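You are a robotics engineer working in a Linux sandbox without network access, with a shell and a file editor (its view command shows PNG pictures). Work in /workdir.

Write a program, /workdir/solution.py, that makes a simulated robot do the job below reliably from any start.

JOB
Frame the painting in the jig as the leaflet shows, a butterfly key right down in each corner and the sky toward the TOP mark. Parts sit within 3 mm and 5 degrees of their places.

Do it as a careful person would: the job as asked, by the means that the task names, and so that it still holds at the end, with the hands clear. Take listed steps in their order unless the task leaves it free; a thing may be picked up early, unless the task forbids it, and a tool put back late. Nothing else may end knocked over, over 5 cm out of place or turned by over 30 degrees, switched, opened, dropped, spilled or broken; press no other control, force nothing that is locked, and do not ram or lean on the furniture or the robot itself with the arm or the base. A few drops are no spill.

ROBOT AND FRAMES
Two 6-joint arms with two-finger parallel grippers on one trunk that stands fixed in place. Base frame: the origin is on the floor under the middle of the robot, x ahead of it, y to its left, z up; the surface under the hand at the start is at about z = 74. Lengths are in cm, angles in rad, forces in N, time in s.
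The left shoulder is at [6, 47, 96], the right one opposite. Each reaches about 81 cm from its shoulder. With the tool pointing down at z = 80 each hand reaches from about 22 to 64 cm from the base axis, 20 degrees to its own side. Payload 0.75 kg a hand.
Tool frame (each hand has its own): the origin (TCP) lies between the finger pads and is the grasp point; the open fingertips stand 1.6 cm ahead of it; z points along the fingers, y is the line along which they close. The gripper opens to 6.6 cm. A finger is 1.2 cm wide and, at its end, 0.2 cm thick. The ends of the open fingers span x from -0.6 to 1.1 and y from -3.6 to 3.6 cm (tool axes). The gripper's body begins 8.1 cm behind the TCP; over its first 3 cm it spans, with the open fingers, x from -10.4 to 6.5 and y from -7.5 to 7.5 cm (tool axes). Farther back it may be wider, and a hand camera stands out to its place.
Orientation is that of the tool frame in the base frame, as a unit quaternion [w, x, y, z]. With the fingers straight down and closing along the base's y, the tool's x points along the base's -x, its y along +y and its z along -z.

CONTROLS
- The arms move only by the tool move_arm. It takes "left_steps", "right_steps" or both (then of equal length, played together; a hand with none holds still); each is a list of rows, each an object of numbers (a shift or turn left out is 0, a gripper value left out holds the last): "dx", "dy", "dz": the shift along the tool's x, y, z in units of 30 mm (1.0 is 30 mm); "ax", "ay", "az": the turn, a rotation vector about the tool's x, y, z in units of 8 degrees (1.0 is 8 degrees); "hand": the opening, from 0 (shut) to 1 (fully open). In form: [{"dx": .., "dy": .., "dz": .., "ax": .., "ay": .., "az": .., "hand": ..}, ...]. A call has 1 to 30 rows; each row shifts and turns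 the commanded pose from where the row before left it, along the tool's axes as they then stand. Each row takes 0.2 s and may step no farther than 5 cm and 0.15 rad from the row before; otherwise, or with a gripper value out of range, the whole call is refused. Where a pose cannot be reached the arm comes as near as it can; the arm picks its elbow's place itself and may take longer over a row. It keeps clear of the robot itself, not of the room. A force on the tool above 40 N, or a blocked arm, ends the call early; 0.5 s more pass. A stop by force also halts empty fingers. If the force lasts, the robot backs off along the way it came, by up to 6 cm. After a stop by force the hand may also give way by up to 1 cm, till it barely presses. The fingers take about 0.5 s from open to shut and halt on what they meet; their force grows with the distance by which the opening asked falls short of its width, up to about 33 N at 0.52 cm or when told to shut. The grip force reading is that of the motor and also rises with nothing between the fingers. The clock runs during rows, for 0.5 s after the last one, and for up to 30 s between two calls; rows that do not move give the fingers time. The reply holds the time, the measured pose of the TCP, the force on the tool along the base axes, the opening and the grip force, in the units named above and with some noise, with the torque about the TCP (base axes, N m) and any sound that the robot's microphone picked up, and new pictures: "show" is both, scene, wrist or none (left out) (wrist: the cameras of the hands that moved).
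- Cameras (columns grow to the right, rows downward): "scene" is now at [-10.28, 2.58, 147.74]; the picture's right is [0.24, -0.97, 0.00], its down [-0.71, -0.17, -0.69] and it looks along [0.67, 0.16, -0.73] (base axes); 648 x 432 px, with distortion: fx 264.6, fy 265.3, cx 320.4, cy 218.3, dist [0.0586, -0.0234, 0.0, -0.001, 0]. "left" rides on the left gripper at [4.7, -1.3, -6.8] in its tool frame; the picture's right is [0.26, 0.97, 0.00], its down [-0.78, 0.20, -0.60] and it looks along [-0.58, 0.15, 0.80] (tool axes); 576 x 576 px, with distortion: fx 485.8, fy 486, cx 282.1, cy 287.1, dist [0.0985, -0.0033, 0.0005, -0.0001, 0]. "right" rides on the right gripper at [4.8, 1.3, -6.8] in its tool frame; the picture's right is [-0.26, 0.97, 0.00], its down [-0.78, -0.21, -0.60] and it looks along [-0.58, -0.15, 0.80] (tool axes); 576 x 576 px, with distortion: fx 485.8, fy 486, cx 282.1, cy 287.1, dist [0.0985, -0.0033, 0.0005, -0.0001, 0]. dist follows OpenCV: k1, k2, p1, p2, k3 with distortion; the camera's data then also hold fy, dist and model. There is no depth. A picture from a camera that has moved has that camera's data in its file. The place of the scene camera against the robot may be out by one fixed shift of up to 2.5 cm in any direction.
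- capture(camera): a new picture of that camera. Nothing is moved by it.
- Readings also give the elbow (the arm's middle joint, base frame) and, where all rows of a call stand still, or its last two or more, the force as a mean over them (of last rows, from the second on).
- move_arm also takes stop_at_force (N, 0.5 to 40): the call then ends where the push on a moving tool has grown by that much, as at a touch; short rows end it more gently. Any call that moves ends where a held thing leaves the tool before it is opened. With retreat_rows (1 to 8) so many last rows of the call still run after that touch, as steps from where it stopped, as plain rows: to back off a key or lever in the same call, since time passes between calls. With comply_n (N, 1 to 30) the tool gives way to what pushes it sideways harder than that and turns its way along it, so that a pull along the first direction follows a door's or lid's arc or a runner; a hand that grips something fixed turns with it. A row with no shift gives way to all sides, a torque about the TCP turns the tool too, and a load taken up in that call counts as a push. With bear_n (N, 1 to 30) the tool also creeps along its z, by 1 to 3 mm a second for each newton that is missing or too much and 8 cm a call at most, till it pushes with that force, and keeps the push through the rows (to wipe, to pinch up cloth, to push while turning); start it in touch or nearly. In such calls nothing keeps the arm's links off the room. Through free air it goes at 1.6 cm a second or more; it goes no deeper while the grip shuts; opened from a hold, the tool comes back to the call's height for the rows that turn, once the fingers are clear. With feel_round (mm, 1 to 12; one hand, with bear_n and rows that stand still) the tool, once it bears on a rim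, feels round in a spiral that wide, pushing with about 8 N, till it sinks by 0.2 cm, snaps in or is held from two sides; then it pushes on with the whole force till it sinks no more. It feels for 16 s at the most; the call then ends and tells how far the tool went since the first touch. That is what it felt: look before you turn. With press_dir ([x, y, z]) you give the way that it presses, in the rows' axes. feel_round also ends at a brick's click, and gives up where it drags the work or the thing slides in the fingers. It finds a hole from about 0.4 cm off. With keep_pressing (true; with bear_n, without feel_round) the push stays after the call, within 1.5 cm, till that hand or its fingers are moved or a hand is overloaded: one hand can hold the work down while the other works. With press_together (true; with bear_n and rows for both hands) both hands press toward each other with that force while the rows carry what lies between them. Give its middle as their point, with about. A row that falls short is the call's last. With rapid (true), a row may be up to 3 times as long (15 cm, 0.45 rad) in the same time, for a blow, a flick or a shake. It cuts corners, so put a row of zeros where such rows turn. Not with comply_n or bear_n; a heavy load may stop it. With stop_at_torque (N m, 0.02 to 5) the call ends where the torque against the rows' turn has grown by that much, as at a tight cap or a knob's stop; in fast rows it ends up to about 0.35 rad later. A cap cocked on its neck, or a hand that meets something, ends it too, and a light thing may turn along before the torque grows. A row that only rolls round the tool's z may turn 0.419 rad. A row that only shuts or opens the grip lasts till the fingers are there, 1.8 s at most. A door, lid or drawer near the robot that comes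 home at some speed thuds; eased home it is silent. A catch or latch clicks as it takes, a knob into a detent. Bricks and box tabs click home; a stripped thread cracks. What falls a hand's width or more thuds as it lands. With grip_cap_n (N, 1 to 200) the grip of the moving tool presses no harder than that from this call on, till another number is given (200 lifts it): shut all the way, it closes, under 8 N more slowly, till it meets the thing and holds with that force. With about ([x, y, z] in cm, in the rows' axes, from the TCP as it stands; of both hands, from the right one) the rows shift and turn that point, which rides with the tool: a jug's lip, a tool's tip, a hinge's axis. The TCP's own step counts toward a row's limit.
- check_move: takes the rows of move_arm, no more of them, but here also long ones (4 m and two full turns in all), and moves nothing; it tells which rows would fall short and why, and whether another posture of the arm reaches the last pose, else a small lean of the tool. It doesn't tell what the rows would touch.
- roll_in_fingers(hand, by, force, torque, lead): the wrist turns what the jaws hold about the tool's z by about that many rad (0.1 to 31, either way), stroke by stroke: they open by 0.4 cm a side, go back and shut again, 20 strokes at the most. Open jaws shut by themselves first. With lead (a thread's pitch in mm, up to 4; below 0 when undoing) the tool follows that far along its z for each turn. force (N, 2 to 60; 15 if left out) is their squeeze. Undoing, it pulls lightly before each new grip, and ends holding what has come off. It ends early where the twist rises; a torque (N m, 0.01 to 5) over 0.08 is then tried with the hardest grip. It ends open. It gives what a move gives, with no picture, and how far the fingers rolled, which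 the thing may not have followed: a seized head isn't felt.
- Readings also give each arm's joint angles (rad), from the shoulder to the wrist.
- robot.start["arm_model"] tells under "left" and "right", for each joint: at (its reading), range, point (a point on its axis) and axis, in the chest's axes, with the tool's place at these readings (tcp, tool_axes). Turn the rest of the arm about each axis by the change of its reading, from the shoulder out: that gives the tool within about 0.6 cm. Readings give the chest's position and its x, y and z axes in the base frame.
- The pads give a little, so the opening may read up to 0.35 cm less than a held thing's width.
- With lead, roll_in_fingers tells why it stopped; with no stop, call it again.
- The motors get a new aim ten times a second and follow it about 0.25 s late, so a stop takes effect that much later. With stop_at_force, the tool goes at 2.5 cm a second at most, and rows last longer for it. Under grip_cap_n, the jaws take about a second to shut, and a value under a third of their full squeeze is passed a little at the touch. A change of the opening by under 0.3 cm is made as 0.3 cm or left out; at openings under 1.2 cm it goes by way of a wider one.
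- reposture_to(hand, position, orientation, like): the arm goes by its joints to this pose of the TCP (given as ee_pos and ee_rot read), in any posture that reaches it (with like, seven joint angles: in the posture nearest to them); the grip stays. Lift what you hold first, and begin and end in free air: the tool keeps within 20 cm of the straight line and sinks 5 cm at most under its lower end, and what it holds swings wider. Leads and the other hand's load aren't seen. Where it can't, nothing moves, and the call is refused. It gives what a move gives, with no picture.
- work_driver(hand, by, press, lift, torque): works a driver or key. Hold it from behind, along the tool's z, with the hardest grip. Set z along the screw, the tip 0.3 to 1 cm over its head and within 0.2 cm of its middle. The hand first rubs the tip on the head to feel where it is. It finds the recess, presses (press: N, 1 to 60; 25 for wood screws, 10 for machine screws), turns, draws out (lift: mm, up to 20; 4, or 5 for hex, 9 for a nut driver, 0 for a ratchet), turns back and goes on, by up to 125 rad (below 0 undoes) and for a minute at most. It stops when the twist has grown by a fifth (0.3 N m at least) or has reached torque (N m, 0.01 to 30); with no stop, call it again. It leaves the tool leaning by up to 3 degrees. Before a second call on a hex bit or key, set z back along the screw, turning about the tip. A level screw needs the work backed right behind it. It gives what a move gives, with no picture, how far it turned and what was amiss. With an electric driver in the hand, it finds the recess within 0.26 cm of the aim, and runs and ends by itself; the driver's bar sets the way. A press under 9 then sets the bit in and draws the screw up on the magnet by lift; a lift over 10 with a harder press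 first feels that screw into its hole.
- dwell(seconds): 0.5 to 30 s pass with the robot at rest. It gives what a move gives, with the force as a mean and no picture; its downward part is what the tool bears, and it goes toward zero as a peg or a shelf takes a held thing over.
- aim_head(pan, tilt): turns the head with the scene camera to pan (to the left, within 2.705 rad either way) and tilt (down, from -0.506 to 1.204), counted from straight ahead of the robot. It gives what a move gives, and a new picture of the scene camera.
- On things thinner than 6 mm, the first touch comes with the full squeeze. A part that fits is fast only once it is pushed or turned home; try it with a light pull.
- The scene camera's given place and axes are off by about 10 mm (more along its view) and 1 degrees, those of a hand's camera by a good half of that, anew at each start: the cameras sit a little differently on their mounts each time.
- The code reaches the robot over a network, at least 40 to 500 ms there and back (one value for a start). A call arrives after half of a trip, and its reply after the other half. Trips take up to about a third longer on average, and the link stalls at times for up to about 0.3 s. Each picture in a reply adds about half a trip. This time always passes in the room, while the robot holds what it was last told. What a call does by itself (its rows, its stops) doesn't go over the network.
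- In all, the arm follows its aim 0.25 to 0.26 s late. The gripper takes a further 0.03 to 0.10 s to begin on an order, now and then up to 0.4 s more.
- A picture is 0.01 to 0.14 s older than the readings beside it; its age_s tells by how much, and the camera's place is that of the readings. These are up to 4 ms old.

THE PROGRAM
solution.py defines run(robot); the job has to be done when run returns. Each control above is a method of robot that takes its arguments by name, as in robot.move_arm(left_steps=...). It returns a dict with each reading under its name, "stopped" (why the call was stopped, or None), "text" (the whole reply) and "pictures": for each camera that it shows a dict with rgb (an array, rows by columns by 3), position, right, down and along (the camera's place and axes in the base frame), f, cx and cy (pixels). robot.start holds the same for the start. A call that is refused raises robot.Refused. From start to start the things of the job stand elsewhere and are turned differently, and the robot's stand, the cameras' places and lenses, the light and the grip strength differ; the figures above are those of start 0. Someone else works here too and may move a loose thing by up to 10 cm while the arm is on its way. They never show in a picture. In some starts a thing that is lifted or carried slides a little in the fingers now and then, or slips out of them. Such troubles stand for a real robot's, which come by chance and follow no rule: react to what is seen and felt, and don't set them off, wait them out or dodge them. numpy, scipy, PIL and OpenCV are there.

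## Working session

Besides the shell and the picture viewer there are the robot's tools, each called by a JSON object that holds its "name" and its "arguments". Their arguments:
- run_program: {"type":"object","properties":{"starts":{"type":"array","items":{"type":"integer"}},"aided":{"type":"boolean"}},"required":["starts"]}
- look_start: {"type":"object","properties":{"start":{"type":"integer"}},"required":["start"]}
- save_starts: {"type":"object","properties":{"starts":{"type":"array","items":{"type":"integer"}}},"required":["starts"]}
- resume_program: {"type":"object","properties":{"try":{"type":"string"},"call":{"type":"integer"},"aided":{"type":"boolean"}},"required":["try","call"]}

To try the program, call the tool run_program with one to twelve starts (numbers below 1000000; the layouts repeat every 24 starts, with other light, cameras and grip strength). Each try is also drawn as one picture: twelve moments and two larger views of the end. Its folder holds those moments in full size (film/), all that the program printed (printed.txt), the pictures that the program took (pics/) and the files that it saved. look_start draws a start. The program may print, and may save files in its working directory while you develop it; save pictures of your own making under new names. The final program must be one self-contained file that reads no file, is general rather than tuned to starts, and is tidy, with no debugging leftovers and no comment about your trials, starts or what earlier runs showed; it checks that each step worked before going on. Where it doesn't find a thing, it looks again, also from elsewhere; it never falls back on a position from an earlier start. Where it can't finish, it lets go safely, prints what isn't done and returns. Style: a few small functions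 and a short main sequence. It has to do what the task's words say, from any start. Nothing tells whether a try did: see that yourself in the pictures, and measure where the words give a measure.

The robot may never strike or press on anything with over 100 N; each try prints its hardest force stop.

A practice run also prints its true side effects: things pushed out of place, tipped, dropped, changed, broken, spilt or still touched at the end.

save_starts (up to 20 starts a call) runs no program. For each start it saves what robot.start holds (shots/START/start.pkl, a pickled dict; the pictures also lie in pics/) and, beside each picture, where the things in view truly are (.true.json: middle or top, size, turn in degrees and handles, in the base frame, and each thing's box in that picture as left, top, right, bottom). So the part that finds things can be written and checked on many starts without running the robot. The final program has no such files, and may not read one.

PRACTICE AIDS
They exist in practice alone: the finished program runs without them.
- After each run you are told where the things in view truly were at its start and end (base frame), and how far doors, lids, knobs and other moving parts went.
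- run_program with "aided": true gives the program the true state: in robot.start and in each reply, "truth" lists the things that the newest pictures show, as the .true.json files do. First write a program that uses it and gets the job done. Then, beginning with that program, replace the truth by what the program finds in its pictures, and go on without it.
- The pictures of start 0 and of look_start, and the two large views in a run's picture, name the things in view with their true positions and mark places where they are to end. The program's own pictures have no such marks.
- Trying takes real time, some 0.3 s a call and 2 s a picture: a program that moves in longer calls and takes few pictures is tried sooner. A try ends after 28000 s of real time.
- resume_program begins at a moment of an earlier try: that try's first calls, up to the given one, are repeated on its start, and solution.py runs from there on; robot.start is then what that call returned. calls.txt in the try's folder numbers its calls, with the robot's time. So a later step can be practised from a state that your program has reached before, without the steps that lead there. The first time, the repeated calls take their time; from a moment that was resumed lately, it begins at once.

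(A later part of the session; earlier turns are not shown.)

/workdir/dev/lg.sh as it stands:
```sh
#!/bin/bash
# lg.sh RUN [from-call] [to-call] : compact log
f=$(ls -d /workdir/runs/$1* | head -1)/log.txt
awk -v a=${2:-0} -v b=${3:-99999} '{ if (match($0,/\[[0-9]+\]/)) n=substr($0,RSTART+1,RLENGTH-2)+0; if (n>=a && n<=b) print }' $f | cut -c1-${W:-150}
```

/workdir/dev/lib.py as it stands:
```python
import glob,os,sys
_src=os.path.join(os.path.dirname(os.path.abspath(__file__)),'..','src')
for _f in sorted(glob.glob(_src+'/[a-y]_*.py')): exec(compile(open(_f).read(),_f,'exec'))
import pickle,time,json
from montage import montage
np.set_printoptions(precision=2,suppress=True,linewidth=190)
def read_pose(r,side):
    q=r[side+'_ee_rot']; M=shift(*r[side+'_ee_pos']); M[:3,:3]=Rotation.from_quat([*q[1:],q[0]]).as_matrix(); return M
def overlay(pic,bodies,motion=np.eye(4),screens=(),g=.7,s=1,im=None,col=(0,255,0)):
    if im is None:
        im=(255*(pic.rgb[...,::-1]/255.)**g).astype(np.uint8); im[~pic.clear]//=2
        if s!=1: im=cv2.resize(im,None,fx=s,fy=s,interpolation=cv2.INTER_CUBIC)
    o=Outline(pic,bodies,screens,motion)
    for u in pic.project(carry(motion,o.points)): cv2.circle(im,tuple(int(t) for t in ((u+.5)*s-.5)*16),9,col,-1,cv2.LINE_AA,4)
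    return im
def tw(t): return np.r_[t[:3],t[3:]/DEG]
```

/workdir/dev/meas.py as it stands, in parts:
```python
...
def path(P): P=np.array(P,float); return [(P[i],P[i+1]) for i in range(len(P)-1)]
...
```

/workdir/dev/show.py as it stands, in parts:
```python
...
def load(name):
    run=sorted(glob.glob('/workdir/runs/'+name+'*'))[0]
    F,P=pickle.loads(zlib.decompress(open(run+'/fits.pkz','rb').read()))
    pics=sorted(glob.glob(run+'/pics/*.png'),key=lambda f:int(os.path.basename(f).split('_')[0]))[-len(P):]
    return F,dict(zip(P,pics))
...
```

View /workdir/dev/m2.png

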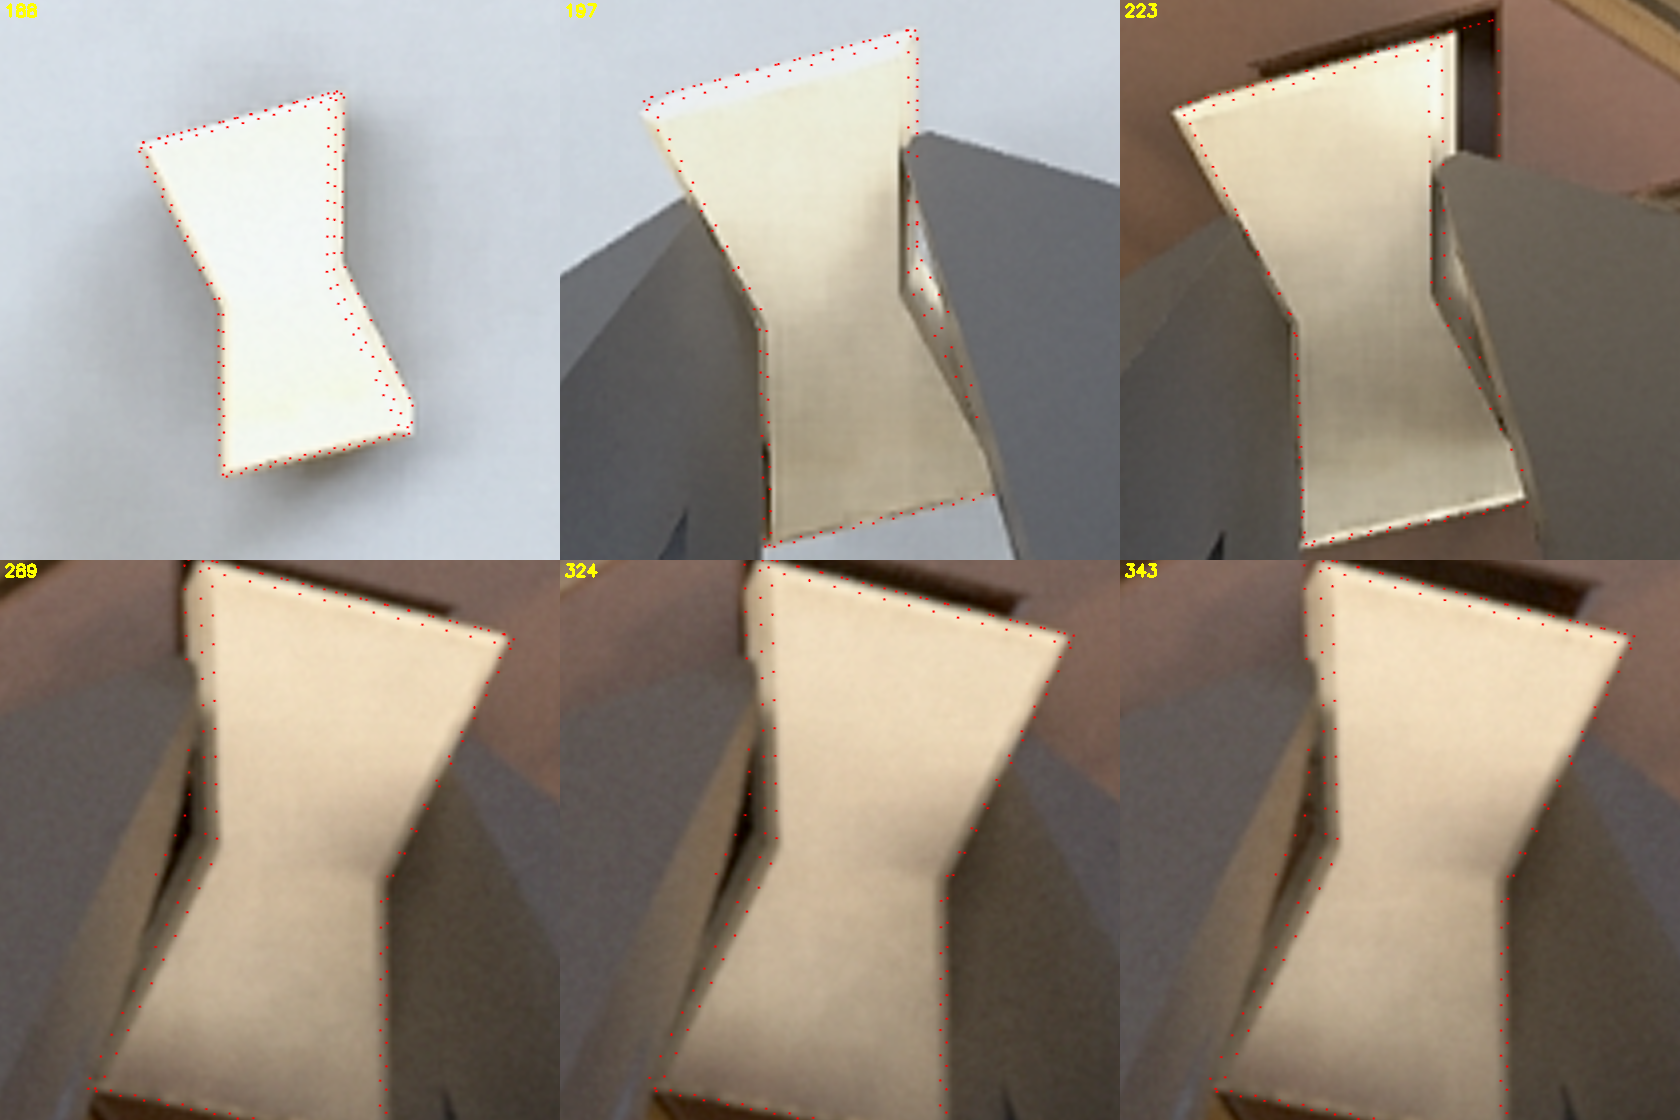

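View /workdir/dev/m.png

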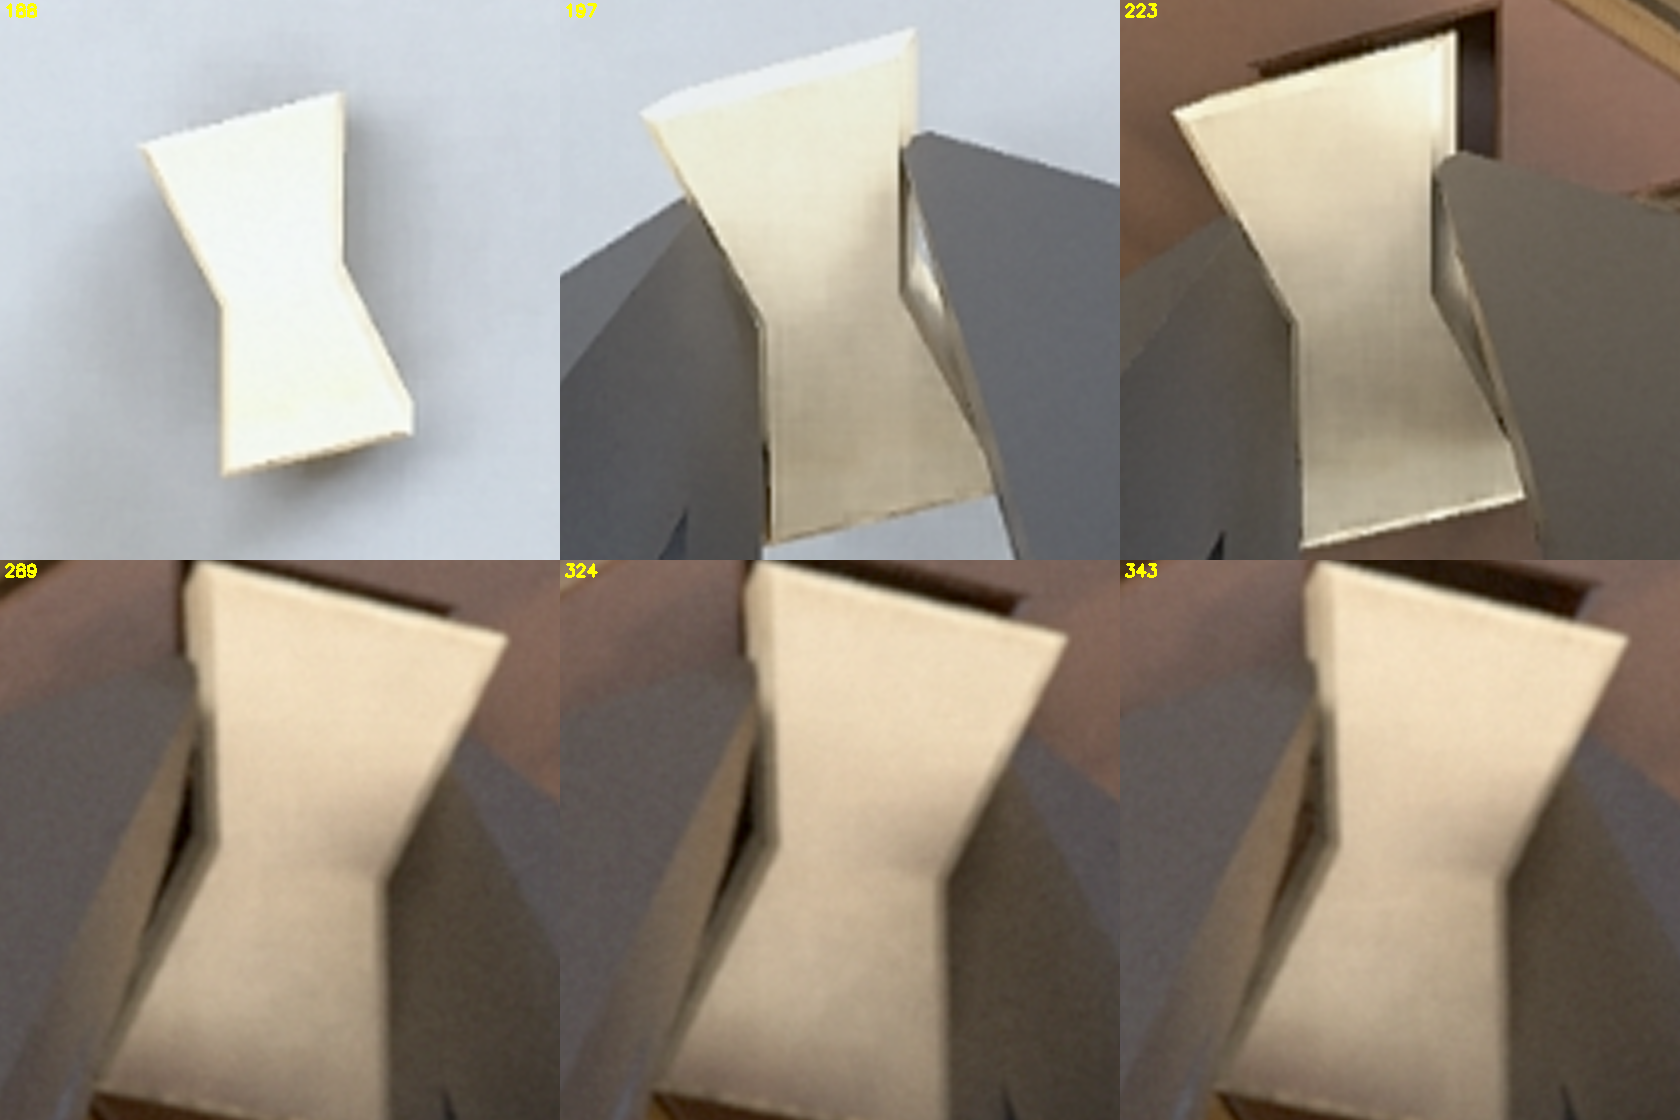

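```bash
cd /workdir; for r in 028_start37 028_start38 028_start41 028_start47 026_start7 026_start0 026_start1 026_start10; do echo == $r; W=170 dev/lg.sh $r | awk '/pick .* key/{p=1;print;next} /pick /{p=0} p&&/line_up|put |TROUBLE|=bear|feel_down|STOP/{print} p&&/fingers_to 0.00/{print}' | cut -c1-130 | head -60; done
```

```text
== 028_start37
[200] pick right key (59.59 -24.68 74.00 y159.5 t0.0) tilt -18 x -0.1 w 1.0
  [212] =fingers_to 0.00 -> 0.97
  [214] =fingers_to 0.00 -> 0.97
[215] put top right key (55.72 -7.25 75.80 y-134.0 t0.0)
  [223] =line_up (55.74 -7.26 77.15 y-134.1 t0.8) truth [([57.8, -9.5, 78.1], 45.0, 1)]
  [234] =bear 77.22 [55.79 -7.13 77.32]
[237] pick right key (52.52 -15.36 74.00 y54.7 t0.0) tilt -10 x 0.1 w 1.0
  [244] =fingers_to 0.00 -> 0.95
  [246] =fingers_to 0.00 -> 0.95
[247] put table (33.00 -4.00 74.00 y150.0 t0.0)
  [254] =line_up (32.92 -4.11 74.87 y150.4 t0.9) truth [([34.9, -6.0, 75.8], -30.0, 1)]
[257] pick left key (32.96 -4.03 74.00 y150.4 t0.0) tilt 20 x -0.1 w 1.0
  [266] =fingers_to 0.00 -> 0.99
  [268] =fingers_to 0.00 -> 1.01
[269] put top left key (55.48 7.77 75.80 y135.7 t0.0)
  [292] =line_up (55.39 7.85 77.04 y134.9 t0.7) truth [([57.7, 5.6, 77.8], -46.0, 1)]
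  [305] =bear 77.36 [55.37  7.73 77.46]
[313] pick right key (53.21 -30.33 74.00 y28.7 t0.0) tilt -10 x -0.1 w 1.0
  [322] =fingers_to 0.00 -> 0.95
  [324] =fingers_to 0.00 -> 0.97
[325] put bottom right key (40.50 -7.59 75.80 y-44.1 t0.0)
  [335] =line_up (40.48 -7.65 77.26 y-44.0 t0.4) truth [([42.5, -9.6, 78.2], -45.0, 1)]
  [347] =bear 77.26 [40.56 -7.53 77.31]
[350] pick right key (61.63 -18.07 74.00 y-21.4 t0.0) tilt -18 x 0.1 w 1.0
  [365] =fingers_to 0.00 -> 0.95
  [367] =fingers_to 0.00 -> 0.95
[368] put bottom left key (40.19 7.51 75.80 y45.8 t0.0)
  [393] =line_up (40.21 7.63 77.17 y45.5 t0.8) truth [([42.5, 5.6, 78.2], 44.0, 1)]
  [404] =line_up (40.30 7.74 77.24 y45.5 t0.4) truth [([42.6, 5.8, 78.3], 44.0, 5)]
  [405] feel_down 
  [417] =line_up (40.30 7.78 77.39 y45.3 t1.3) truth [([42.6, 5.8, 78.5], 45.0, 5)]
  [430] =bear 77.31 [40.2   7.7  77.36]
== 028_start38
[183] pick right key (52.82 -20.29 74.00 y151.3 t0.0) tilt -18 x -0.1 w 1.0
  [193] =fingers_to 0.00 -> 0.97
  [195] =fingers_to 0.00 -> 0.97
[196] put top right key (54.15 -10.83 75.80 y-134.5 t0.0)
  [223] =line_up (53.99 -10.88 77.04 y-134.6 t1.0) truth [([57.6, -9.5, 77.8], -135.0, 9)]
  [233] =bear 77.22 [ 53.93 -10.8   77.28]
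[236] pick right key (60.31 -22.08 74.00 y78.9 t0.0) tilt -24 x -0.0 w 2.2
  [246] =fingers_to 0.00 -> 2.09
  [248] =fingers_to 0.00 -> 2.09
[249] put table (29.00 10.00 74.00 y180.0 t0.0)
  [262] =line_up (29.07 10.01 74.95 y179.9 t0.3) truth [([32.9, 11.4, 75.9], 179.0, 2)]
[265] pick left key (29.12 10.24 74.00 y-179.8 t0.0) tilt -30 x 0.2 w 1.0
  [274] =fingers_to 0.00 -> 1.01
  [276] =fingers_to 0.00 -> 1.01
[277] put top left key (53.98 4.33 75.80 y-44.7 t0.0)
  [289] =line_up (53.91 4.23 77.27 y-44.8 t0.3) truth [([57.6, 5.6, 77.9], -45.0, 7)]
  [293] =line_up (53.88 4.36 77.18 y-44.8 t0.4) truth [([57.6, 5.7, 77.9], -45.0, 7)]
  [294] feel_down 
  [306] =line_up (53.86 4.23 77.24 y-44.7 t0.5) truth [([57.6, 5.6, 77.9], -45.0, 6)]
  [324] =line_up (53.66 4.34 77.10 y-44.1 t0.4) truth [([57.4, 5.7, 77.8], -44.0, 7)]
  [325] feel_down 
  [336] =line_up (53.74 4.25 77.25 y-44.5 t0.2) truth [([57.5, 5.6, 77.9], -45.0, 6)]
  [343] =line_up (53.79 4.37 77.03 y-44.1 t0.4) truth [([57.5, 5.7, 77.7], -44.0, 6)]
  [344] feel_down 
    [345] STOP None ['left hand out of reach, approached as far as the arm can: row 3 (row 3: joint 6 at its end (1 is at the shou
  [346] TROUBLE the key does not go in
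[347] =fingers_to 0.00 -> 1.01
[348] =fingers_to 0.00 -> 1.01
[349] =fingers_to 0.00 -> 1.01
[350] =fingers_to 0.00 -> 1.01
[351] =fingers_to 0.00 -> 1.01
[352] =fingers_to 0.00 -> 1.01
[353] =fingers_to 0.00 -> 1.01
[354] =fingers_to 0.00 -> 1.01
[355] =fingers_to 0.00 -> 1.01
== 028_start41
[195] pick right key (48.84 -18.88 74.00 y109.4 t0.0) tilt 10 x 0.1 w 1.0
  [207] =fingers_to 0.00 -> 0.97
  [209] =fingers_to 0.00 -> 1.00
[210] put top right key (51.50 -5.40 75.80 y44.5 t0.0)
  [224] =line_up (51.46 -5.29 77.28 y44.4 t0.5) truth [([52.8, -4.5, 78.0], 44.0, 1)]
  [234] =bear 77.31 [51.48 -5.41 77.36]
[237] pick right key (55.28 -17.89 74.00 y77.0 t0.0) tilt -18 x 0.1 w 1.0
  [247] =fingers_to 0.00 -> 0.96
  [249] =fingers_to 0.00 -> 0.97
[250] put table (29.00 -2.00 74.00 y120.0 t0.0)
  [257] =line_up (29.13 -1.93 74.90 y119.7 t0.6) truth [([30.3, -1.3, 75.9], -60.0, 1)]
[260] pick left key (28.98 -2.03 74.00 y120.0 t0.0) tilt 10 x -0.1 w 1.0
  [268] =fingers_to 0.00 -> 0.95
  [270] =fingers_to 0.00 -> 1.03
[271] put top left key (51.68 9.74 75.80 y134.4 t0.0)
  [286] =line_up (51.71 9.64 77.18 y134.1 t0.4) truth [([52.8, 10.5, 78.0], -45.0, 1)]
  [297] =bear 77.31 [51.66  9.79 77.35]
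[300] pick right key (49.70 -12.26 74.00 y45.8 t0.0) tilt -10 x -0.0 w 2.2
  [314] =fingers_to 0.00 -> 2.08
  [316] =fingers_to 0.00 -> 2.08
[317] put bottom right key (36.38 -5.21 75.80 y-45.4 t0.0)
  [331] =line_up (36.42 -5.23 77.12 y-45.2 t0.4) truth [([37.7, -4.6, 78.0], 135.0, 1)]
  [342] =line_up (36.50 -5.21 77.31 y-45.4 t0.8) truth [([37.8, -4.6, 78.2], 135.0, 1)]
  [353] =bear 77.24 [36.36 -5.32 77.29]
[356] pick right key (66.67 -30.67 74.00 y153.2 t0.0) tilt -30 x -0.0 w 2.2
  [366] =fingers_to 0.00 -> 2.11
  [368] =fingers_to 0.00 -> 2.09
[369] put table (27.00 0.00 74.00 y-150.0 t0.0)
  [378] =line_up (26.98 0.05 75.01 y-150.2 t0.3) truth [([28.0, 0.6, 75.9], -150.0, 8)]
[381] pick left key (27.16 0.27 74.00 y-149.8 t0.0) tilt -10 x 0.1 w 1.0
  [389] =fingers_to 0.00 -> 0.96
  [391] =fingers_to 0.00 -> 0.97
[392] put bottom left key (36.55 9.96 75.80 y-135.4 t0.0)
  [400] =line_up (36.45 9.90 77.17 y-135.7 t0.3) truth [([37.6, 10.6, 77.9], -135.0, 2)]
  [410] =bear 77.40 [36.58  9.92 77.43]
== 028_start47
[201] pick right key (57.02 -28.77 74.00 y86.6 t0.0) tilt -30 x 0.2 w 1.0
  [215] =fingers_to 0.00 -> 0.82
  [217] =fingers_to 0.00 -> 0.88
  [218] STOP stopped in row 4 (right hand): the held thing left the tool; the commanded pose is now the measured one ["right joint
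  [219] TROUBLE the right arm was stopped: stopped in row 4 (right hand): the held thing left the tool; the commanded pose is now 
[220] =fingers_to 0.00 -> 0.00
[223] pick right key (63.40 -32.65 74.00 y142.7 t0.0) tilt -30 x -0.2 w 1.0
  [232] =fingers_to 0.00 -> 0.90
  [234] =fingers_to 0.00 -> 0.90
  [235] STOP stopped in row 5 (right hand): the held thing left the tool; the commanded pose is now the measured one ["right joint
  [236] TROUBLE the right arm was stopped: stopped in row 5 (right hand): the held thing left the tool; the commanded pose is now 
[237] =fingers_to 0.00 -> 0.00
[240] pick right key (62.83 -32.33 74.00 y-24.3 t0.0) tilt -30 x 0.2 w 1.0
  [248] =fingers_to 0.00 -> 0.96
  [250] =fingers_to 0.00 -> 0.96
[251] put top right key (62.79 -7.47 75.80 y44.0 t0.0)
    [257] STOP stopped in row 7 (right hand): the held thing left the tool; the commanded pose is now the measured one ["right joi
    [258] TROUBLE the right arm was stopped: stopped in row 7 (right hand): the held thing left the tool; the commanded pose is no
  [258] TROUBLE the right arm was stopped: stopped in row 7 (right hand): the held thing left the tool; the commanded pose is now 
[259] =fingers_to 0.00 -> 0.00
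  [267] =bear 76.84 [63.11 -8.38 76.95]
  [277] =bear 76.63 [62.2  -6.8  76.75]
  [285] =bear 76.64 [62.4  -6.79 76.95]
  [301] =bear 77.16 [62.65 -7.52 77.26]
  [317] =bear 77.14 [62.59 -7.6  77.24]
[325] pick right key (64.93 -17.39 74.00 y87.2 t0.0) tilt -24 x -0.0 w 2.2
  [334] =fingers_to 0.00 -> 2.10
  [336] =fingers_to 0.00 -> 2.10
[337] put table (37.00 8.00 74.00 y-150.0 t0.0)
  [347] =line_up (36.95 7.93 74.94 y-150.0 t0.4) truth [([36.6, 5.3, 75.7], 31.0, 2), ([38.7, 5.9, 76.3], 128.0, 55)]
[350] pick left key (36.86 8.09 74.00 y-149.8 t0.0) tilt -35 x 0.2 w 1.0
  [360] =fingers_to 0.00 -> 1.06
  [362] =fingers_to 0.00 -> 1.06
[363] put top left key (63.16 7.65 75.80 y-46.3 t0.0)
  [378] =line_up (63.13 7.62 77.17 y-46.3 t0.5) truth [([62.8, 5.7, 78.0], 135.0, 1)]
  [388] =bear 77.32 [63.31  7.6  77.36]
[391] pick right key (68.89 -22.46 74.00 y150.7 t0.0) tilt -35 x -0.0 w 2.2
  [400] =fingers_to 0.00 -> 2.08
  [402] =fingers_to 0.00 -> 2.08
[403] put table (49.00 -36.00 74.00 y-90.0 t0.0)
  [412] =line_up (49.27 -36.00 75.07 y-90.3 t0.9) truth [([49.7, -38.2, 76.2], -89.0, 1)]
[415] pick right key (49.30 -35.98 74.00 y-90.4 t0.0) tilt -10 x -0.1 w 1.0
  [422] =fingers_to 0.00 -> 1.00
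  [424] =fingers_to 0.00 -> 1.00
[425] put bottom right key (47.53 -7.22 75.80 y-45.9 t0.0)
  [435] =line_up (47.63 -7.27 77.12 y-46.0 t0.3) truth [([47.5, -9.5, 78.0], -45.0, 1)]
  [445] =bear 77.30 [47.42 -7.31 77.35]
== 026_start7
[191] pick right key (47.49 -33.14 74.00 y20.9 t0.0) tilt -10 x -0.0 w 2.2
  [202] =fingers_to 0.00 -> 2.09
[203] put top right key (53.07 -12.84 75.80 y46.2 t0.0)
  [217] =line_up (53.09 -12.95 77.12 y45.7 t0.6) truth [([52.8, -14.6, 78.0], -135.0, 2)]
  [227] =bear 77.28 [ 53.1  -12.82  77.36]
[230] pick right key (46.31 -38.91 74.00 y157.9 t0.0) tilt 28 x 0.0 w 2.2
  [238] =fingers_to 0.00 -> 2.09
[239] put top left key (52.77 2.16 75.80 y-44.7 t0.0)
  [249] =line_up (52.69 2.16 77.16 y-44.4 t0.3) truth [([52.6, 0.6, 78.0], 135.0, 1)]
  [259] =bear 77.23 [52.72  2.19 77.31]
[266] pick right key (52.15 -35.94 74.00 y89.2 t0.0) tilt -10 x -0.1 w 1.0
  [278] =fingers_to 0.00 -> 1.04
[279] put bottom right key (37.69 -13.16 75.80 y-44.0 t0.0)
  [291] =line_up (37.81 -13.18 77.22 y-44.5 t1.0) truth [([37.5, -14.6, 78.1], 135.0, 1)]
  [301] =bear 77.26 [ 37.84 -13.09  77.31]
== 026_start0
[235] pick right key (48.91 -39.18 74.00 y-21.2 t0.0) tilt -10 x -0.1 w 1.0
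  [243] =fingers_to 0.00 -> 1.01
[244] put table (53.00 -34.00 74.00 y15.0 t0.0)
  [252] =line_up (53.04 -33.92 74.92 y14.9 t0.1) truth [([55.6, -32.7, 75.7], 16.0, 1)]
[255] pick right key (53.03 -33.87 74.00 y15.2 t0.0) tilt -10 x -0.1 w 1.0
  [263] =fingers_to 0.00 -> 0.99
[264] put table (37.00 -4.00 74.00 y-105.0 t0.0)
  [271] =line_up (37.22 -4.05 75.12 y-104.9 t0.0) truth [([38.8, -3.3, 76.0], -103.0, 0)]
[274] pick right key (36.96 -3.93 74.00 y-105.0 t0.0) tilt -10 x -0.1 w 1.0
  [281] =fingers_to 0.00 -> 0.97
[282] put table (33.00 -30.00 74.00 y90.0 t0.0)
  [289] =line_up (32.91 -29.95 75.05 y89.8 t0.3) truth [([35.3, -29.3, 75.8], 92.0, 1)]
[292] pick right key (32.96 -29.96 74.00 y90.2 t0.0) tilt -10 x -0.1 w 1.0
  [302] =fingers_to 0.00 -> 0.94
[303] put table (37.00 -4.00 74.00 y120.0 t0.0)
  [310] =line_up (36.91 -4.03 74.96 y119.9 t0.9) truth [([38.6, -3.2, 75.8], 121.0, 1)]
[313] pick right key (37.01 -4.04 74.00 y119.8 t0.0) tilt -10 x -0.1 w 1.0
  [324] =fingers_to 0.00 -> 0.97
[325] put table (39.00 -10.00 74.00 y-105.0 t0.0)
  [333] =line_up (39.11 -10.04 74.95 y-104.9 t0.5) truth [([40.9, -9.1, 76.0], -103.0, 1)]
[336] pick right key (39.05 -9.92 74.00 y-104.8 t0.0) tilt -10 x -0.1 w 1.0
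  [343] =fingers_to 0.00 -> 0.99
[344] put table (49.00 -28.00 74.00 y15.0 t0.0)
  [354] =line_up (49.05 -27.91 75.13 y14.9 t0.9) truth [([51.4, -26.8, 75.9], 17.0, 0)]
[357] pick right key (49.08 -27.99 74.00 y15.0 t0.0) tilt -10 x -0.1 w 1.0
  [365] =fingers_to 0.00 -> 0.94
[366] put table (51.00 -34.00 74.00 y15.0 t0.0)
  [373] =line_up (51.02 -33.88 75.00 y14.8 t0.4) truth [([53.5, -32.7, 75.8], 16.0, 0)]
[376] pick right key (51.02 -33.97 74.00 y15.0 t0.0) tilt -10 x -0.1 w 1.0
  [387] =fingers_to 0.00 -> 0.94
[388] put table (37.00 -22.00 74.00 y135.0 t0.0)
  [395] =line_up (37.02 -22.03 74.96 y134.5 t0.5) truth [([39.1, -21.2, 75.9], 136.0, 1)]
[398] pick right key (37.03 -21.97 74.00 y134.8 t0.0) tilt -10 x -0.1 w 1.0
  [405] =fingers_to 0.00 -> 0.97
[406] put table (37.00 -14.00 74.00 y45.0 t0.0)
  [416] =line_up (36.99 -13.89 75.15 y44.9 t0.5) truth [([38.9, -13.1, 76.0], 47.0, 0)]
[419] pick right key (37.06 -13.85 74.00 y45.1 t0.0) tilt -10 x -0.1 w 1.0
  [430] =fingers_to 0.00 -> 0.94
[431] put table (37.00 0.00 74.00 y-165.0 t0.0)
  [438] =line_up (37.10 -0.04 75.13 y-165.2 t0.8) truth [([38.6, 0.8, 76.0], -164.0, 1)]
[441] pick left key (37.14 0.18 74.00 y-165.0 t0.0) tilt -10 x -0.1 w 1.0
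  [449] =fingers_to 0.00 -> 0.97
[450] put table (47.00 18.00 74.00 y-165.0 t0.0)
  [457] =line_up (46.89 17.88 75.11 y-165.1 t0.4) truth [([48.0, 19.1, 75.9], -164.0, 0)]
[460] pick left key (47.03 17.95 74.00 y-165.1 t0.0) tilt -10 x 0.1 w 1.0
  [468] =fingers_to 0.00 -> 1.01
[469] put table (55.00 34.00 74.00 y45.0 t0.0)
  [477] =line_up (54.93 33.99 75.01 y45.0 t0.7) truth [([55.8, 35.3, 76.0], 46.0, 1)]
== 026_start1
== 026_start10
```

```bash
cd /workdir; W=170 dev/lg.sh 028_start47 201 262 | grep -v "align J\|align R" | cut -c1-140| head -90; python3 - <<'E'
import sys; sys.path.insert(0,'/workdir/dev')
from show import *
F,files=load('028_start47'); print([c for c in files if 200<c<430])
E
```

```text
    [201] =align K pic201 s0.75 n115 d[-0.06 -0.18 -0.16] r[-0.1  0.1  0.1]
  [201] =check_part True (57.02 -28.77 74.00 y86.6 t0.0)
  [201] =spot barn panel 0.03@64,-34,-60 0.02@59,-35,-135 0.02@68,-30,15 0.01@58,-28,165
  [201] =spot spruce panel 0.02@62,-29,105 0.02@66,-37,-30 0.02@68,-30,15 0.02@58,-34,165
  [201] =spot rail 0.28@64,-23,-60 0.26@60,-34,-110 0.25@59,-33,-140 0.25@61,-28,150
  [201] =spot key 1.05@63,-32,0 0.28@66,-24,0 0.22@56,-29,0 0.18@63,-20,0
    [201] =align K pic201 s0.25 n114 d[0.21 0.4  0.01] r[ 0.1 -0.1  5. ]
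    [201] =align K pic201 s0.25 n117 d[-0.51 -0.3  -0.01] r[-0.   0.  10.4]
    [201] =align K pic201 s0.27 n116 d[0.14 0.53 0.01] r[ 0. -0.  3.]
    [201] =align K pic201 s0.23 n117 d[0.13 0.56 0.01] r[  0.   -0.  -23.4]
    [201] =align K pic201 s0.62 n108 d[ 0.4  -0.25 -0.01] r[ 0.  -0.  22.7]
    [201] =align K pic201 s0.61 n108 d[ 0.4  -0.25 -0.02] r[-0.  -0.  -7.2]
  [201] =check_part True (63.40 -32.65 74.00 y142.7 t0.0)
[201] =inspect b?[ 39.6 -26.8] k?[61.4 45. ] s?[37.6 -3.2] k[ 68.9 -22.5] k[ 57.  -28.8] k[ 64.9 -17.2] k[ 63.4 -32.6]
[201] pick right key (57.02 -28.77 74.00 y86.6 t0.0) tilt -30 x 0.2 w 1.0
  [203] =route r q[0.06 0.71 1.36 0.63 1.05 1.35] miss [-0. -3.  5.  1. -5. -4.]
    [204] =align K pic204 s0.64 n149 d[-0.13 -0.18 -0.28] r[-0.4  0.1 -0.4]
  [204] =check_part True (56.94 -28.92 74.00 y86.2 t0.0)
  [206] =to r 3.3 off [ 0.22 -0.07  0.14] [ 0.3 -0.8  0.1] F[-3. -0.  2.]
    [207] =align K pic207 s0.65 n179 d[-0.01  0.01 -0.26] r[-0.5 -0.1  0. ]
  [207] =check_part True (57.00 -28.87 74.00 y86.2 t0.0)
  [209] =to r 1.2 off [-0.22  0.02  0.01] [-0.1  0.2 -0.1] F[-5. -1.  1.]
  [211] =to r 1.2 off [-0.04 -0.12 -0.1 ] [-0.1  0.2 -0.1] F[-5. -0.  1.]
  [213] =to r 1.2 off [-0.07  0.05 -0.11] [-0.1  0.2  0.1] F[-4.  0.  2.]
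  [213] on r 1.2 off [-0.07  0.05 -0.11] [-0.1  0.2  0.1] F[-4.  0.  2.]
  [214] =on r 0.0 off [ 0.01 -0.    0.13] [-0.1 -0.1  0.1] F[-4.  0.  1.]
  [215] =fingers_to 0.00 -> 0.82
  [216] =fingers_to 1.42 -> 1.42
  [217] =fingers_to 0.00 -> 0.88
  [218] STOP stopped in row 4 (right hand): the held thing left the tool; the commanded pose is now the measured one ["right joints allow a 
  [219] TROUBLE the right arm was stopped: stopped in row 4 (right hand): the held thing left the tool; the commanded pose is now the measur
[220] =fingers_to 0.00 -> 0.00
[221] =misfit [53.43 -1.8 ] off (35.46 38.69 -1.80 y-44.0 t0.0) []
[221] =misfit [17.7 -1.8] off (-6.04 -15.01 -1.80 y106.7 t0.0) [([65.1, -19.2, 74.8], -92.0, 0), ([69.2, -24.4, 74.8], 152.0, 0)]
[221] =misfit [10.86 -1.8 ] off (-5.26 -8.49 -1.80 y43.3 t0.0) [([65.1, -19.2, 74.8], -92.0, 0)]
[221] =misfit [26.29 -1.8 ] off (-17.06 -18.53 -1.80 y98.7 t0.0) [([63.9, -34.6, 74.8], -36.0, 0)]
[221] =misfit [22.99 -1.8 ] off (-19.41 -11.18 -1.80 y42.4 t0.0) [([57.4, -30.8, 74.8], 87.0, 0)]
[221] inspect [61.4  45.   74.88]
[221] =inspect b?[ 39.6 -26.8] s?[37.6 -3.2] k[ 68.9 -22.5] k[ 64.9 -17.2] k[ 63.4 -32.6] k?[ 56.6 -29. ]
[221] inspect [ 56.61 -28.99  74.88]
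  [222] =route r q[0.1  0.64 1.38 0.62 1.03 1.52] miss [ 1. -5.  3.  3.  2.  3.]
  [223] =spot barn panel 0.03@52,-34,-105 0.03@45,-39,-15 0.03@54,-25,105 0.03@60,-28,15
  [223] =spot spruce panel 0.03@52,-34,-105 0.03@54,-25,105 0.03@60,-28,15 0.02@58,-34,-45
  [223] =spot rail 0.30@61,-28,170 0.29@48,-30,40 0.27@51,-30,-10 0.26@60,-26,60
  [223] =spot key 1.09@55,-29,0 0.21@62,-29,0 0.16@54,-19,0 0.15@59,-22,0
    [223] =align K pic223 s0.25 n119 d[-0.13  0.2  -0.01] r[-0.  -0.   3.3]
    [223] =align K pic223 s0.24 n121 d[-0.16  0.16 -0.01] r[  0.    0.  -22.9]
    [223] =align K pic223 s0.37 n111 d[-0.13 -0.26 -0.01] r[-0.   0.  29.2]
    [223] =align K pic223 s0.37 n112 d[-0.14 -0.25 -0.02] r[-0.1 -0.  -1.5]
    [223] =align K pic223 s0.38 n112 d[-0.13 -0.25 -0.02] r[ -0.1   0.  -30.6]
    [223] =align K pic223 s0.26 n113 d[0.45 0.21 0.01] r[ 0.  -0.  28.8]
  [223] =check_part False (55.41 -29.19 74.00 y0.0 t0.0)
[223] =inspect b?[ 39.6 -26.8] s?[37.6 -3.2] k[ 68.9 -22.5] k[ 64.9 -17.2] k[ 63.4 -32.6]
[223] pick right key (63.40 -32.65 74.00 y142.7 t0.0) tilt -30 x -0.2 w 1.0
  [225] =route r q[ 0.39  0.74  1.32 -0.56  0.86 -1.81] miss [-1. -3.  6.  2.  1.  1.]
    [226] =align K pic226 s0.64 n149 d[-0.02  0.   -0.06] r[0.1 0.1 0.1]
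  [226] =check_part True (63.39 -32.65 74.00 y142.8 t0.0)
  [227] =to r 3.3 off [ 0.03  0.1  -0.05] [ 0.  -0.2  0. ] F[-6. -2.  2.]
    [228] =align K pic228 s0.65 n181 d[ 0.05  0.03 -0.12] r[0.2 0.1 0.3]
  [228] =check_part True (63.47 -32.62 74.00 y143.1 t0.0)
  [230] =to r 1.2 off [ 0.02  0.05 -0.09] [ 0.1  0.1 -0. ] F[-4. -1.  2.]
  [230] on r 1.2 off [ 0.02  0.05 -0.09] [ 0.1  0.1 -0. ] F[-4. -1.  2.]
  [231] =on r 0.0 off [ 0.04 -0.01  0.13] [ 0.2 -0.1 -0. ] F[-5. -1.  2.]
  [232] =fingers_to 0.00 -> 0.90
  [233] =fingers_to 1.50 -> 1.52
  [234] =fingers_to 0.00 -> 0.90
  [235] STOP stopped in row 5 (right hand): the held thing left the tool; the commanded pose is now the measured one ["right joints allow a 
  [236] TROUBLE the right arm was stopped: stopped in row 5 (right hand): the held thing left the tool; the commanded pose is now the measur
[237] =fingers_to 0.00 -> 0.00
[238] =misfit [17.7 -1.8] off (-6.04 -15.01 -1.80 y106.7 t0.0) [([65.1, -19.2, 74.8], -92.0, 0), ([69.2, -24.4, 74.8], 152.0, 0)]
[238] =misfit [10.86 -1.8 ] off (-5.26 -8.49 -1.80 y43.3 t0.0) [([65.1, -19.2, 74.8], -92.0, 0)]
[238] =misfit [26.3 -1.8] off (-17.11 -18.50 -1.80 y99.0 t0.0) [([63.9, -34.6, 74.8], -36.0, 0)]
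[238] inspect [ 63.35 -32.66  74.88]
  [239] =route r q[ 0.36  0.72  1.22 -0.51  0.96 -1.87] miss [-1. -5.  2.  1.  0.  2.]
    [240] =align K pic240 s0.73 n112 d[-0.   -0.19 -0.13] r[-0.3  0.1 -0.1]
  [240] =check_part True (64.93 -17.39 74.00 y87.2 t0.0)
  [240] =spot barn panel 0.04@61,-32,-45 0.03@51,-28,180 0.03@53,-33,-135 0.02@58,-35,-45
  [240] =spot spruce panel 0.04@61,-32,-45 0.03@54,-25,105 0.03@51,-32,180 0.02@65,-29,60
  [240] =spot rail 0.29@61,-29,160 0.27@71,-24,100 0.26@62,-36,50 0.26@52,-30,-130
  [240] =spot key 1.06@56,-30,0 1.06@62,-32,0 0.31@64,-19,0 0.26@70,-27,0
    [240] =align K pic240 s0.29 n123 d[ 0.21 -0.09  0.  ] r[-0.  -0.  -4.3]
    [240] =align K pic240 s0.20 n126 d[-0.46 -0.25  0.  ] r[ -0.1   0.  -16.8]
    [240] =align K pic240 s0.38 n123 d[-0.4   0.47 -0.03] r[ 0.   0.  27.9]
    [240] =align K pic240 s0.39 n123 d[-0.4   0.47 -0.03] r[ 0.   0.  -1.3]
    [240] =align K pic240 s0.39 n126 d[-0.33  0.47 -0.03] r[  0.1   0.  -31.4]
    [240] =align K pic240 s0.29 n124 d[ 0.2  -0.09  0.  ] r[ 0.  -0.  25.8]
  [240] =check_part False (55.75 -29.86 74.00 y0.0 t0.0)
    [240] =align K pic240 s0.64 n108 d[ 0.48 -0.27 -0.05] r[  0.    0.  -24.3]
    [240] =align K pic240 s0.26 n112 d[ 1.32 -0.15  0.01] r[-0.  -0.1 22.6]
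    [240] =align K pic240 s0.25 n118 d[-0.39 -0.52  0.  ] r[-0.   0.  -4.9]
[201, 204, 207, 223, 226, 228, 240, 242, 244, 252, 255, 261, 270, 280, 288, 291, 293, 295, 304, 307, 309, 311, 320, 323, 325, 327, 330, 338, 341, 344, 347, 353, 355, 364, 366, 369, 372, 375, 378, 383, 391, 394, 397, 404, 406, 409, 412, 417, 419, 426, 428]
```

```bash
cd /workdir; for r in 028_start37 028_start41 028_start47; do echo == $r; W=170 dev/lg.sh $r | grep "####\|pick .* \(rail\|panel\)\|put .*\(rail\|panel\)\|TROUBLE\|=misfit \[ *0\.\|push_rail\|press" | grep -v "fill .* key" | head -48 | cut -c1-150; done
```

```text
== 028_start37
[27] #### fill top rail t=65 real=71
[34] pick left rail (36.31 23.67 74.00 y17.1 t0.0) tilt -35 x 1.2 w 3.0
[44] put top rail (54.85 0.31 75.20 y102.8 t0.0)
[63] push_rail (54.80 0.25 75.20 y102.5 t0.0)
[75] =misfit [ 0.14 -0.09] off (0.10 -0.03 -0.13 y0.4 t0.3) [([57.1, -2.0, 76.1], 91.0, 0)]
[75] #### fill bottom rail t=160 real=208
[75] pick left rail (33.82 35.09 74.00 y-0.6 t0.0) tilt 0 x -4.6 w 3.0
[86] put bottom rail (38.98 -0.03 75.20 y-89.2 t0.0)
[119] =misfit [0.07 0.04] off (0.03 -0.05 0.02 y-0.1 t0.9) [([43.2, -2.0, 76.1], -90.0, 0)]
[119] #### fill left rail t=234 real=297
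[126] pick left rail (35.97 14.06 74.00 y6.0 t0.0) tilt -10 x -0.1 w 3.0
[136] put left rail (47.90 9.16 75.20 y-179.2 t0.0)
[152] =misfit [0.11 0.19] off (0.08 -0.04 0.14 y0.3 t1.4) [([50.1, 4.9, 76.1], -180.0, 0)]
[152] #### fill right rail t=307 real=401
[152] pick left rail (50.31 26.36 74.00 y-70.2 t0.0) tilt -10 x -0.1 w 3.0
[171] pick right rail (27.01 1.90 74.00 y-90.3 t0.0) tilt -10 x 0.1 w 3.0
[181] put right rail (48.17 -8.94 75.20 y0.8 t0.0)
[196] =misfit [ 0.14 -0.13] off (-0.06 0.12 -0.30 y-0.0 t1.9) [([50.3, -8.9, 76.1], 0.0, 0)]
[226] press 18 [55.71 -7.22 77.6 ]
[237] =misfit [0.02 0.03] off (0.01 -0.01 0.02 y-0.3 t0.2) [([57.7, -9.6, 76.6], 45.0, 0)]
[295] press 18 [55.42  7.83 77.6 ]
[313] =misfit [0.03 0.02] off (-0.00 -0.02 0.01 y0.7 t0.2) [([57.6, 5.5, 76.6], -44.0, 0)]
[338] press 18 [40.5  -7.63 77.6 ]
[350] =misfit [0.06 0.04] off (-0.05 0.04 0.03 y-0.1 t0.4) [([42.5, -9.6, 76.6], -45.0, 0)]
[420] press 18 [40.3   7.68 77.6 ]
[435] =misfit [0.03 0.  ] off (-0.02 -0.01 0.00 y-0.1 t0.2) [([42.5, 5.5, 76.6], 45.0, 0)]
[435] #### fill barn panel t=929 real=1163
[438] pick right barn panel (43.83 -32.43 74.00 y-159.4 t0.0) tilt -35 x 0.2 w 5.8
[448] put barn panel (47.93 3.05 76.00 y0.9 t0.0)
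[465] =misfit [ 0.05 -0.  ] off (-0.01 -0.03 -0.05 y0.2 t0.4) [([50.1, 0.9, 77.0], -90.0, 0)]
[465] #### fill spruce panel t=981 real=1214
[467] pick right spruce panel (31.87 -14.23 74.00 y-71.8 t0.0) tilt -18 x 0.1 w 5.8
[476] put spruce panel (48.01 -2.93 76.00 y0.9 t0.0)
[494] =misfit [0.28 0.29] off (0.22 0.07 0.10 y0.1 t1.7) [([50.1, 0.9, 77.0], -90.0, 0), ([50.2, -5.0, 77.0], -89.0, 0)]
[494] press 14 [48.29 -2.92 78.1 ]
[504] =misfit [0.32 0.31] off (0.26 0.07 0.13 y0.1 t1.6) [([50.1, 0.9, 77.0], -90.0, 0), ([50.2, -5.0, 77.0], -89.0, 0)]
[504] press 20 [48.33 -2.92 78.13]
[514] =misfit [0.32 0.3 ] off (0.25 0.09 0.11 y0.1 t1.6) [([50.1, 0.9, 77.0], -90.0, 0), ([50.2, -5.0, 77.0], -89.0, 0)]
[894] #### end t=2426 real=2416
== 028_start41
[28] #### fill top rail t=66 real=67
[35] pick left rail (31.78 17.24 74.00 y-7.1 t0.0) tilt -30 x -0.2 w 3.0
[43] put top rail (53.03 2.21 75.20 y89.5 t0.0)
[63] =misfit [0.13 0.01] off (-0.07 -0.00 -0.09 y-0.6 t0.6) [([52.1, 3.0, 76.1], 90.0, 0)]
[63] #### fill bottom rail t=137 real=162
[63] pick left rail (55.01 22.88 74.00 y85.9 t0.0) tilt -10 x 0.1 w 3.0
[75] put bottom rail (34.93 2.38 75.20 y-90.5 t0.0)
[92] =misfit [ 0.09 -0.14] off (-0.07 -0.03 -0.20 y0.2 t0.5) [([38.2, 3.0, 76.1], -90.0, 0)]
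[92] #### fill left rail t=191 real=224
[92] pick left rail (35.48 24.89 74.00 y-1.1 t0.0) tilt -10 x -0.1 w 3.0
[100] put left rail (44.06 11.34 75.20 y179.5 t0.0)
[132] =misfit [0.16 0.09] off (-0.06 0.08 0.03 y0.2 t1.4) [([45.3, 9.8, 76.1], -180.0, 0)]
[132] #### fill right rail t=254 real=307
[132] pick left rail (43.83 35.99 74.00 y-5.0 t0.0) tilt -10 x -0.1 w 3.0
[152] pick right rail (29.05 -2.07 74.00 y90.2 t0.0) tilt -10 x 0.1 w 3.0
[165] put right rail (43.90 -6.76 75.20 y-0.5 t0.0)
[190] =misfit [ 0.19 -0.07] off (-0.11 0.13 -0.13 y0.1 t0.8) [([45.2, -3.9, 76.1], 0.0, 0)]
[227] press 18 [51.47 -5.33 77.6 ]
[237] =misfit [ 0.01 -0.01] off (0.01 0.01 -0.01 y-0.2 t0.1) [([52.9, -4.6, 76.6], 45.0, 0)]
[289] press 18 [51.7   9.69 77.6 ]
[300] =misfit [0.06 0.01] off (0.02 0.03 0.00 y-0.7 t0.2) [([52.8, 10.6, 76.6], -47.0, 0)]
[345] press 18 [36.44 -5.24 77.6 ]
[356] =misfit [ 0.04 -0.  ] off (-0.01 0.01 -0.01 y-0.9 t0.2) [([37.6, -4.6, 76.6], 134.0, 0)]
[403] press 18 [36.49  9.96 77.6 ]
[413] =misfit [0.05 0.  ] off (-0.04 0.01 0.00 y-0.0 t0.1) [([37.6, 10.7, 76.6], -135.0, 0)]
[413] #### fill barn panel t=863 real=1046
[416] pick right barn panel (49.41 -28.33 74.00 y-163.9 t0.0) tilt -10 x 0.1 w 5.8
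[434] pick right barn panel (31.29 -29.95 74.00 y-165.1 t0.0) tilt -40 x -2.7 w 5.8
[444] put barn panel (44.01 5.35 76.00 y-0.7 t0.0)
[481] =misfit [0.15 0.08] off (0.07 0.08 -0.09 y-0.3 t1.7) [([45.2, 6.1, 77.0], -90.0, 0)]
[481] #### fill spruce panel t=987 real=1198
[483] pick right spruce panel (36.13 -15.53 74.00 y6.7 t0.0) tilt -18 x 0.1 w 5.8
[492] put spruce panel (43.95 -0.64 76.00 y-0.9 t0.0)
[513] =misfit [0.19 0.06] off (0.15 -0.07 0.02 y0.1 t0.4) [([45.2, 0.0, 77.0], -90.0, 0)]
[515] #### end t=1049 real=1265
== 028_start47
[28] #### fill top rail t=58 real=72
[35] pick left rail (43.90 18.77 74.00 y170.5 t0.0) tilt -30 x 4.4 w 3.0
[43] put top rail (59.28 -1.05 75.20 y120.8 t0.0)
[61] push_rail (59.55 -0.97 75.20 y121.2 t0.0)
[74] =misfit [ 0.15 -0.04] off (0.13 -0.06 -0.06 y0.0 t0.2) [([62.2, -1.9, 76.1], 90.0, 0)]
[74] #### fill bottom rail t=189 real=268
[74] pick left rail (50.13 22.53 74.00 y-6.1 t0.0) tilt -10 x -4.5 w 3.0
[83] put bottom rail (46.35 0.29 75.20 y-91.2 t0.0)
[96] =misfit [ 0.12 -0.05] off (-0.07 0.05 -0.06 y0.2 t0.4) [([48.3, -1.9, 76.1], -90.0, 0)]
[96] #### fill left rail t=237 real=336
[96] pick left rail (46.79 30.67 74.00 y-0.4 t0.0) tilt -30 x -0.2 w 3.0
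[106] put left rail (55.59 9.16 75.20 y178.8 t0.0)
[139] =misfit [ 0.2  -0.33] off (0.19 0.05 -0.37 y-0.0 t0.7) [([55.2, 4.9, 76.1], 180.0, 0)]
[139] #### fill right rail t=316 real=454
[139] pick left rail (65.54 27.03 74.00 y-92.1 t0.0) tilt -17 x 0.1 w 3.1
  [145] TROUBLE the rail is not where it was
[148] pick left rail (67.84 32.53 74.00 y-93.6 t0.0) tilt 0 x -1.4 w 3.1
[172] pick right rail (39.04 15.93 74.00 y90.2 t0.0) tilt -30 x -1.2 w 3.0
[183] put right rail (55.22 -8.94 75.20 y-1.2 t0.0)
[197] =misfit [ 0.18 -0.24] off (0.04 0.14 -0.41 y0.3 t2.1) [([55.3, -8.9, 76.1], 0.0, 0)]
  [219] TROUBLE the right arm was stopped: stopped in row 4 (right hand): the held thing left the tool; the commanded pose is now the measured one
  [236] TROUBLE the right arm was stopped: stopped in row 5 (right hand): the held thing left the tool; the commanded pose is now the measured one
    [258] TROUBLE the right arm was stopped: stopped in row 7 (right hand): the held thing left the tool; the commanded pose is now the measured one
  [258] TROUBLE the right arm was stopped: stopped in row 7 (right hand): the held thing left the tool; the commanded pose is now the measured one
[259] =misfit [ 0.22 -1.8 ] off (0.17 -0.13 -1.80 y0.4 t0.0) []
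[259] press 18 [62.84 -7.48 77.6 ]
[268] press 26 [62.85 -7.49 77.6 ]
[278] press 33 [62.86 -7.39 77.6 ]
[293] =misfit [ 0.24 -1.8 ] off (0.24 0.03 -1.80 y0.2 t0.0) []
[293] press 18 [62.71 -7.58 77.6 ]
[309] =misfit [ 0.01 -1.8 ] off (-0.00 -0.01 -1.80 y0.1 t0.0) []
[309] press 18 [62.71 -7.54 77.6 ]
[325] =misfit [ 0.12 -0.02] off (-0.06 0.10 -0.02 y0.2 t0.1) []
[381] press 18 [63.17  7.62 77.6 ]
[391] =misfit [0.03 0.01] off (-0.01 -0.01 0.01 y0.6 t0.1) [([62.9, 5.6, 76.6], 136.0, 0)]
[438] press 18 [47.55 -7.27 77.6 ]
[448] =misfit [0.02 0.02] off (-0.01 -0.00 0.02 y0.1 t0.1) [([47.5, -9.6, 76.6], -45.0, 0)]
[868] #### end t=2328 real=2472
```

```bash
cd /workdir; python3 dev/show.py 028_start47 223 240 255 261 270 291 323 338 364 cols=3 o=0 s=0.9
```

```text
(no output)
```

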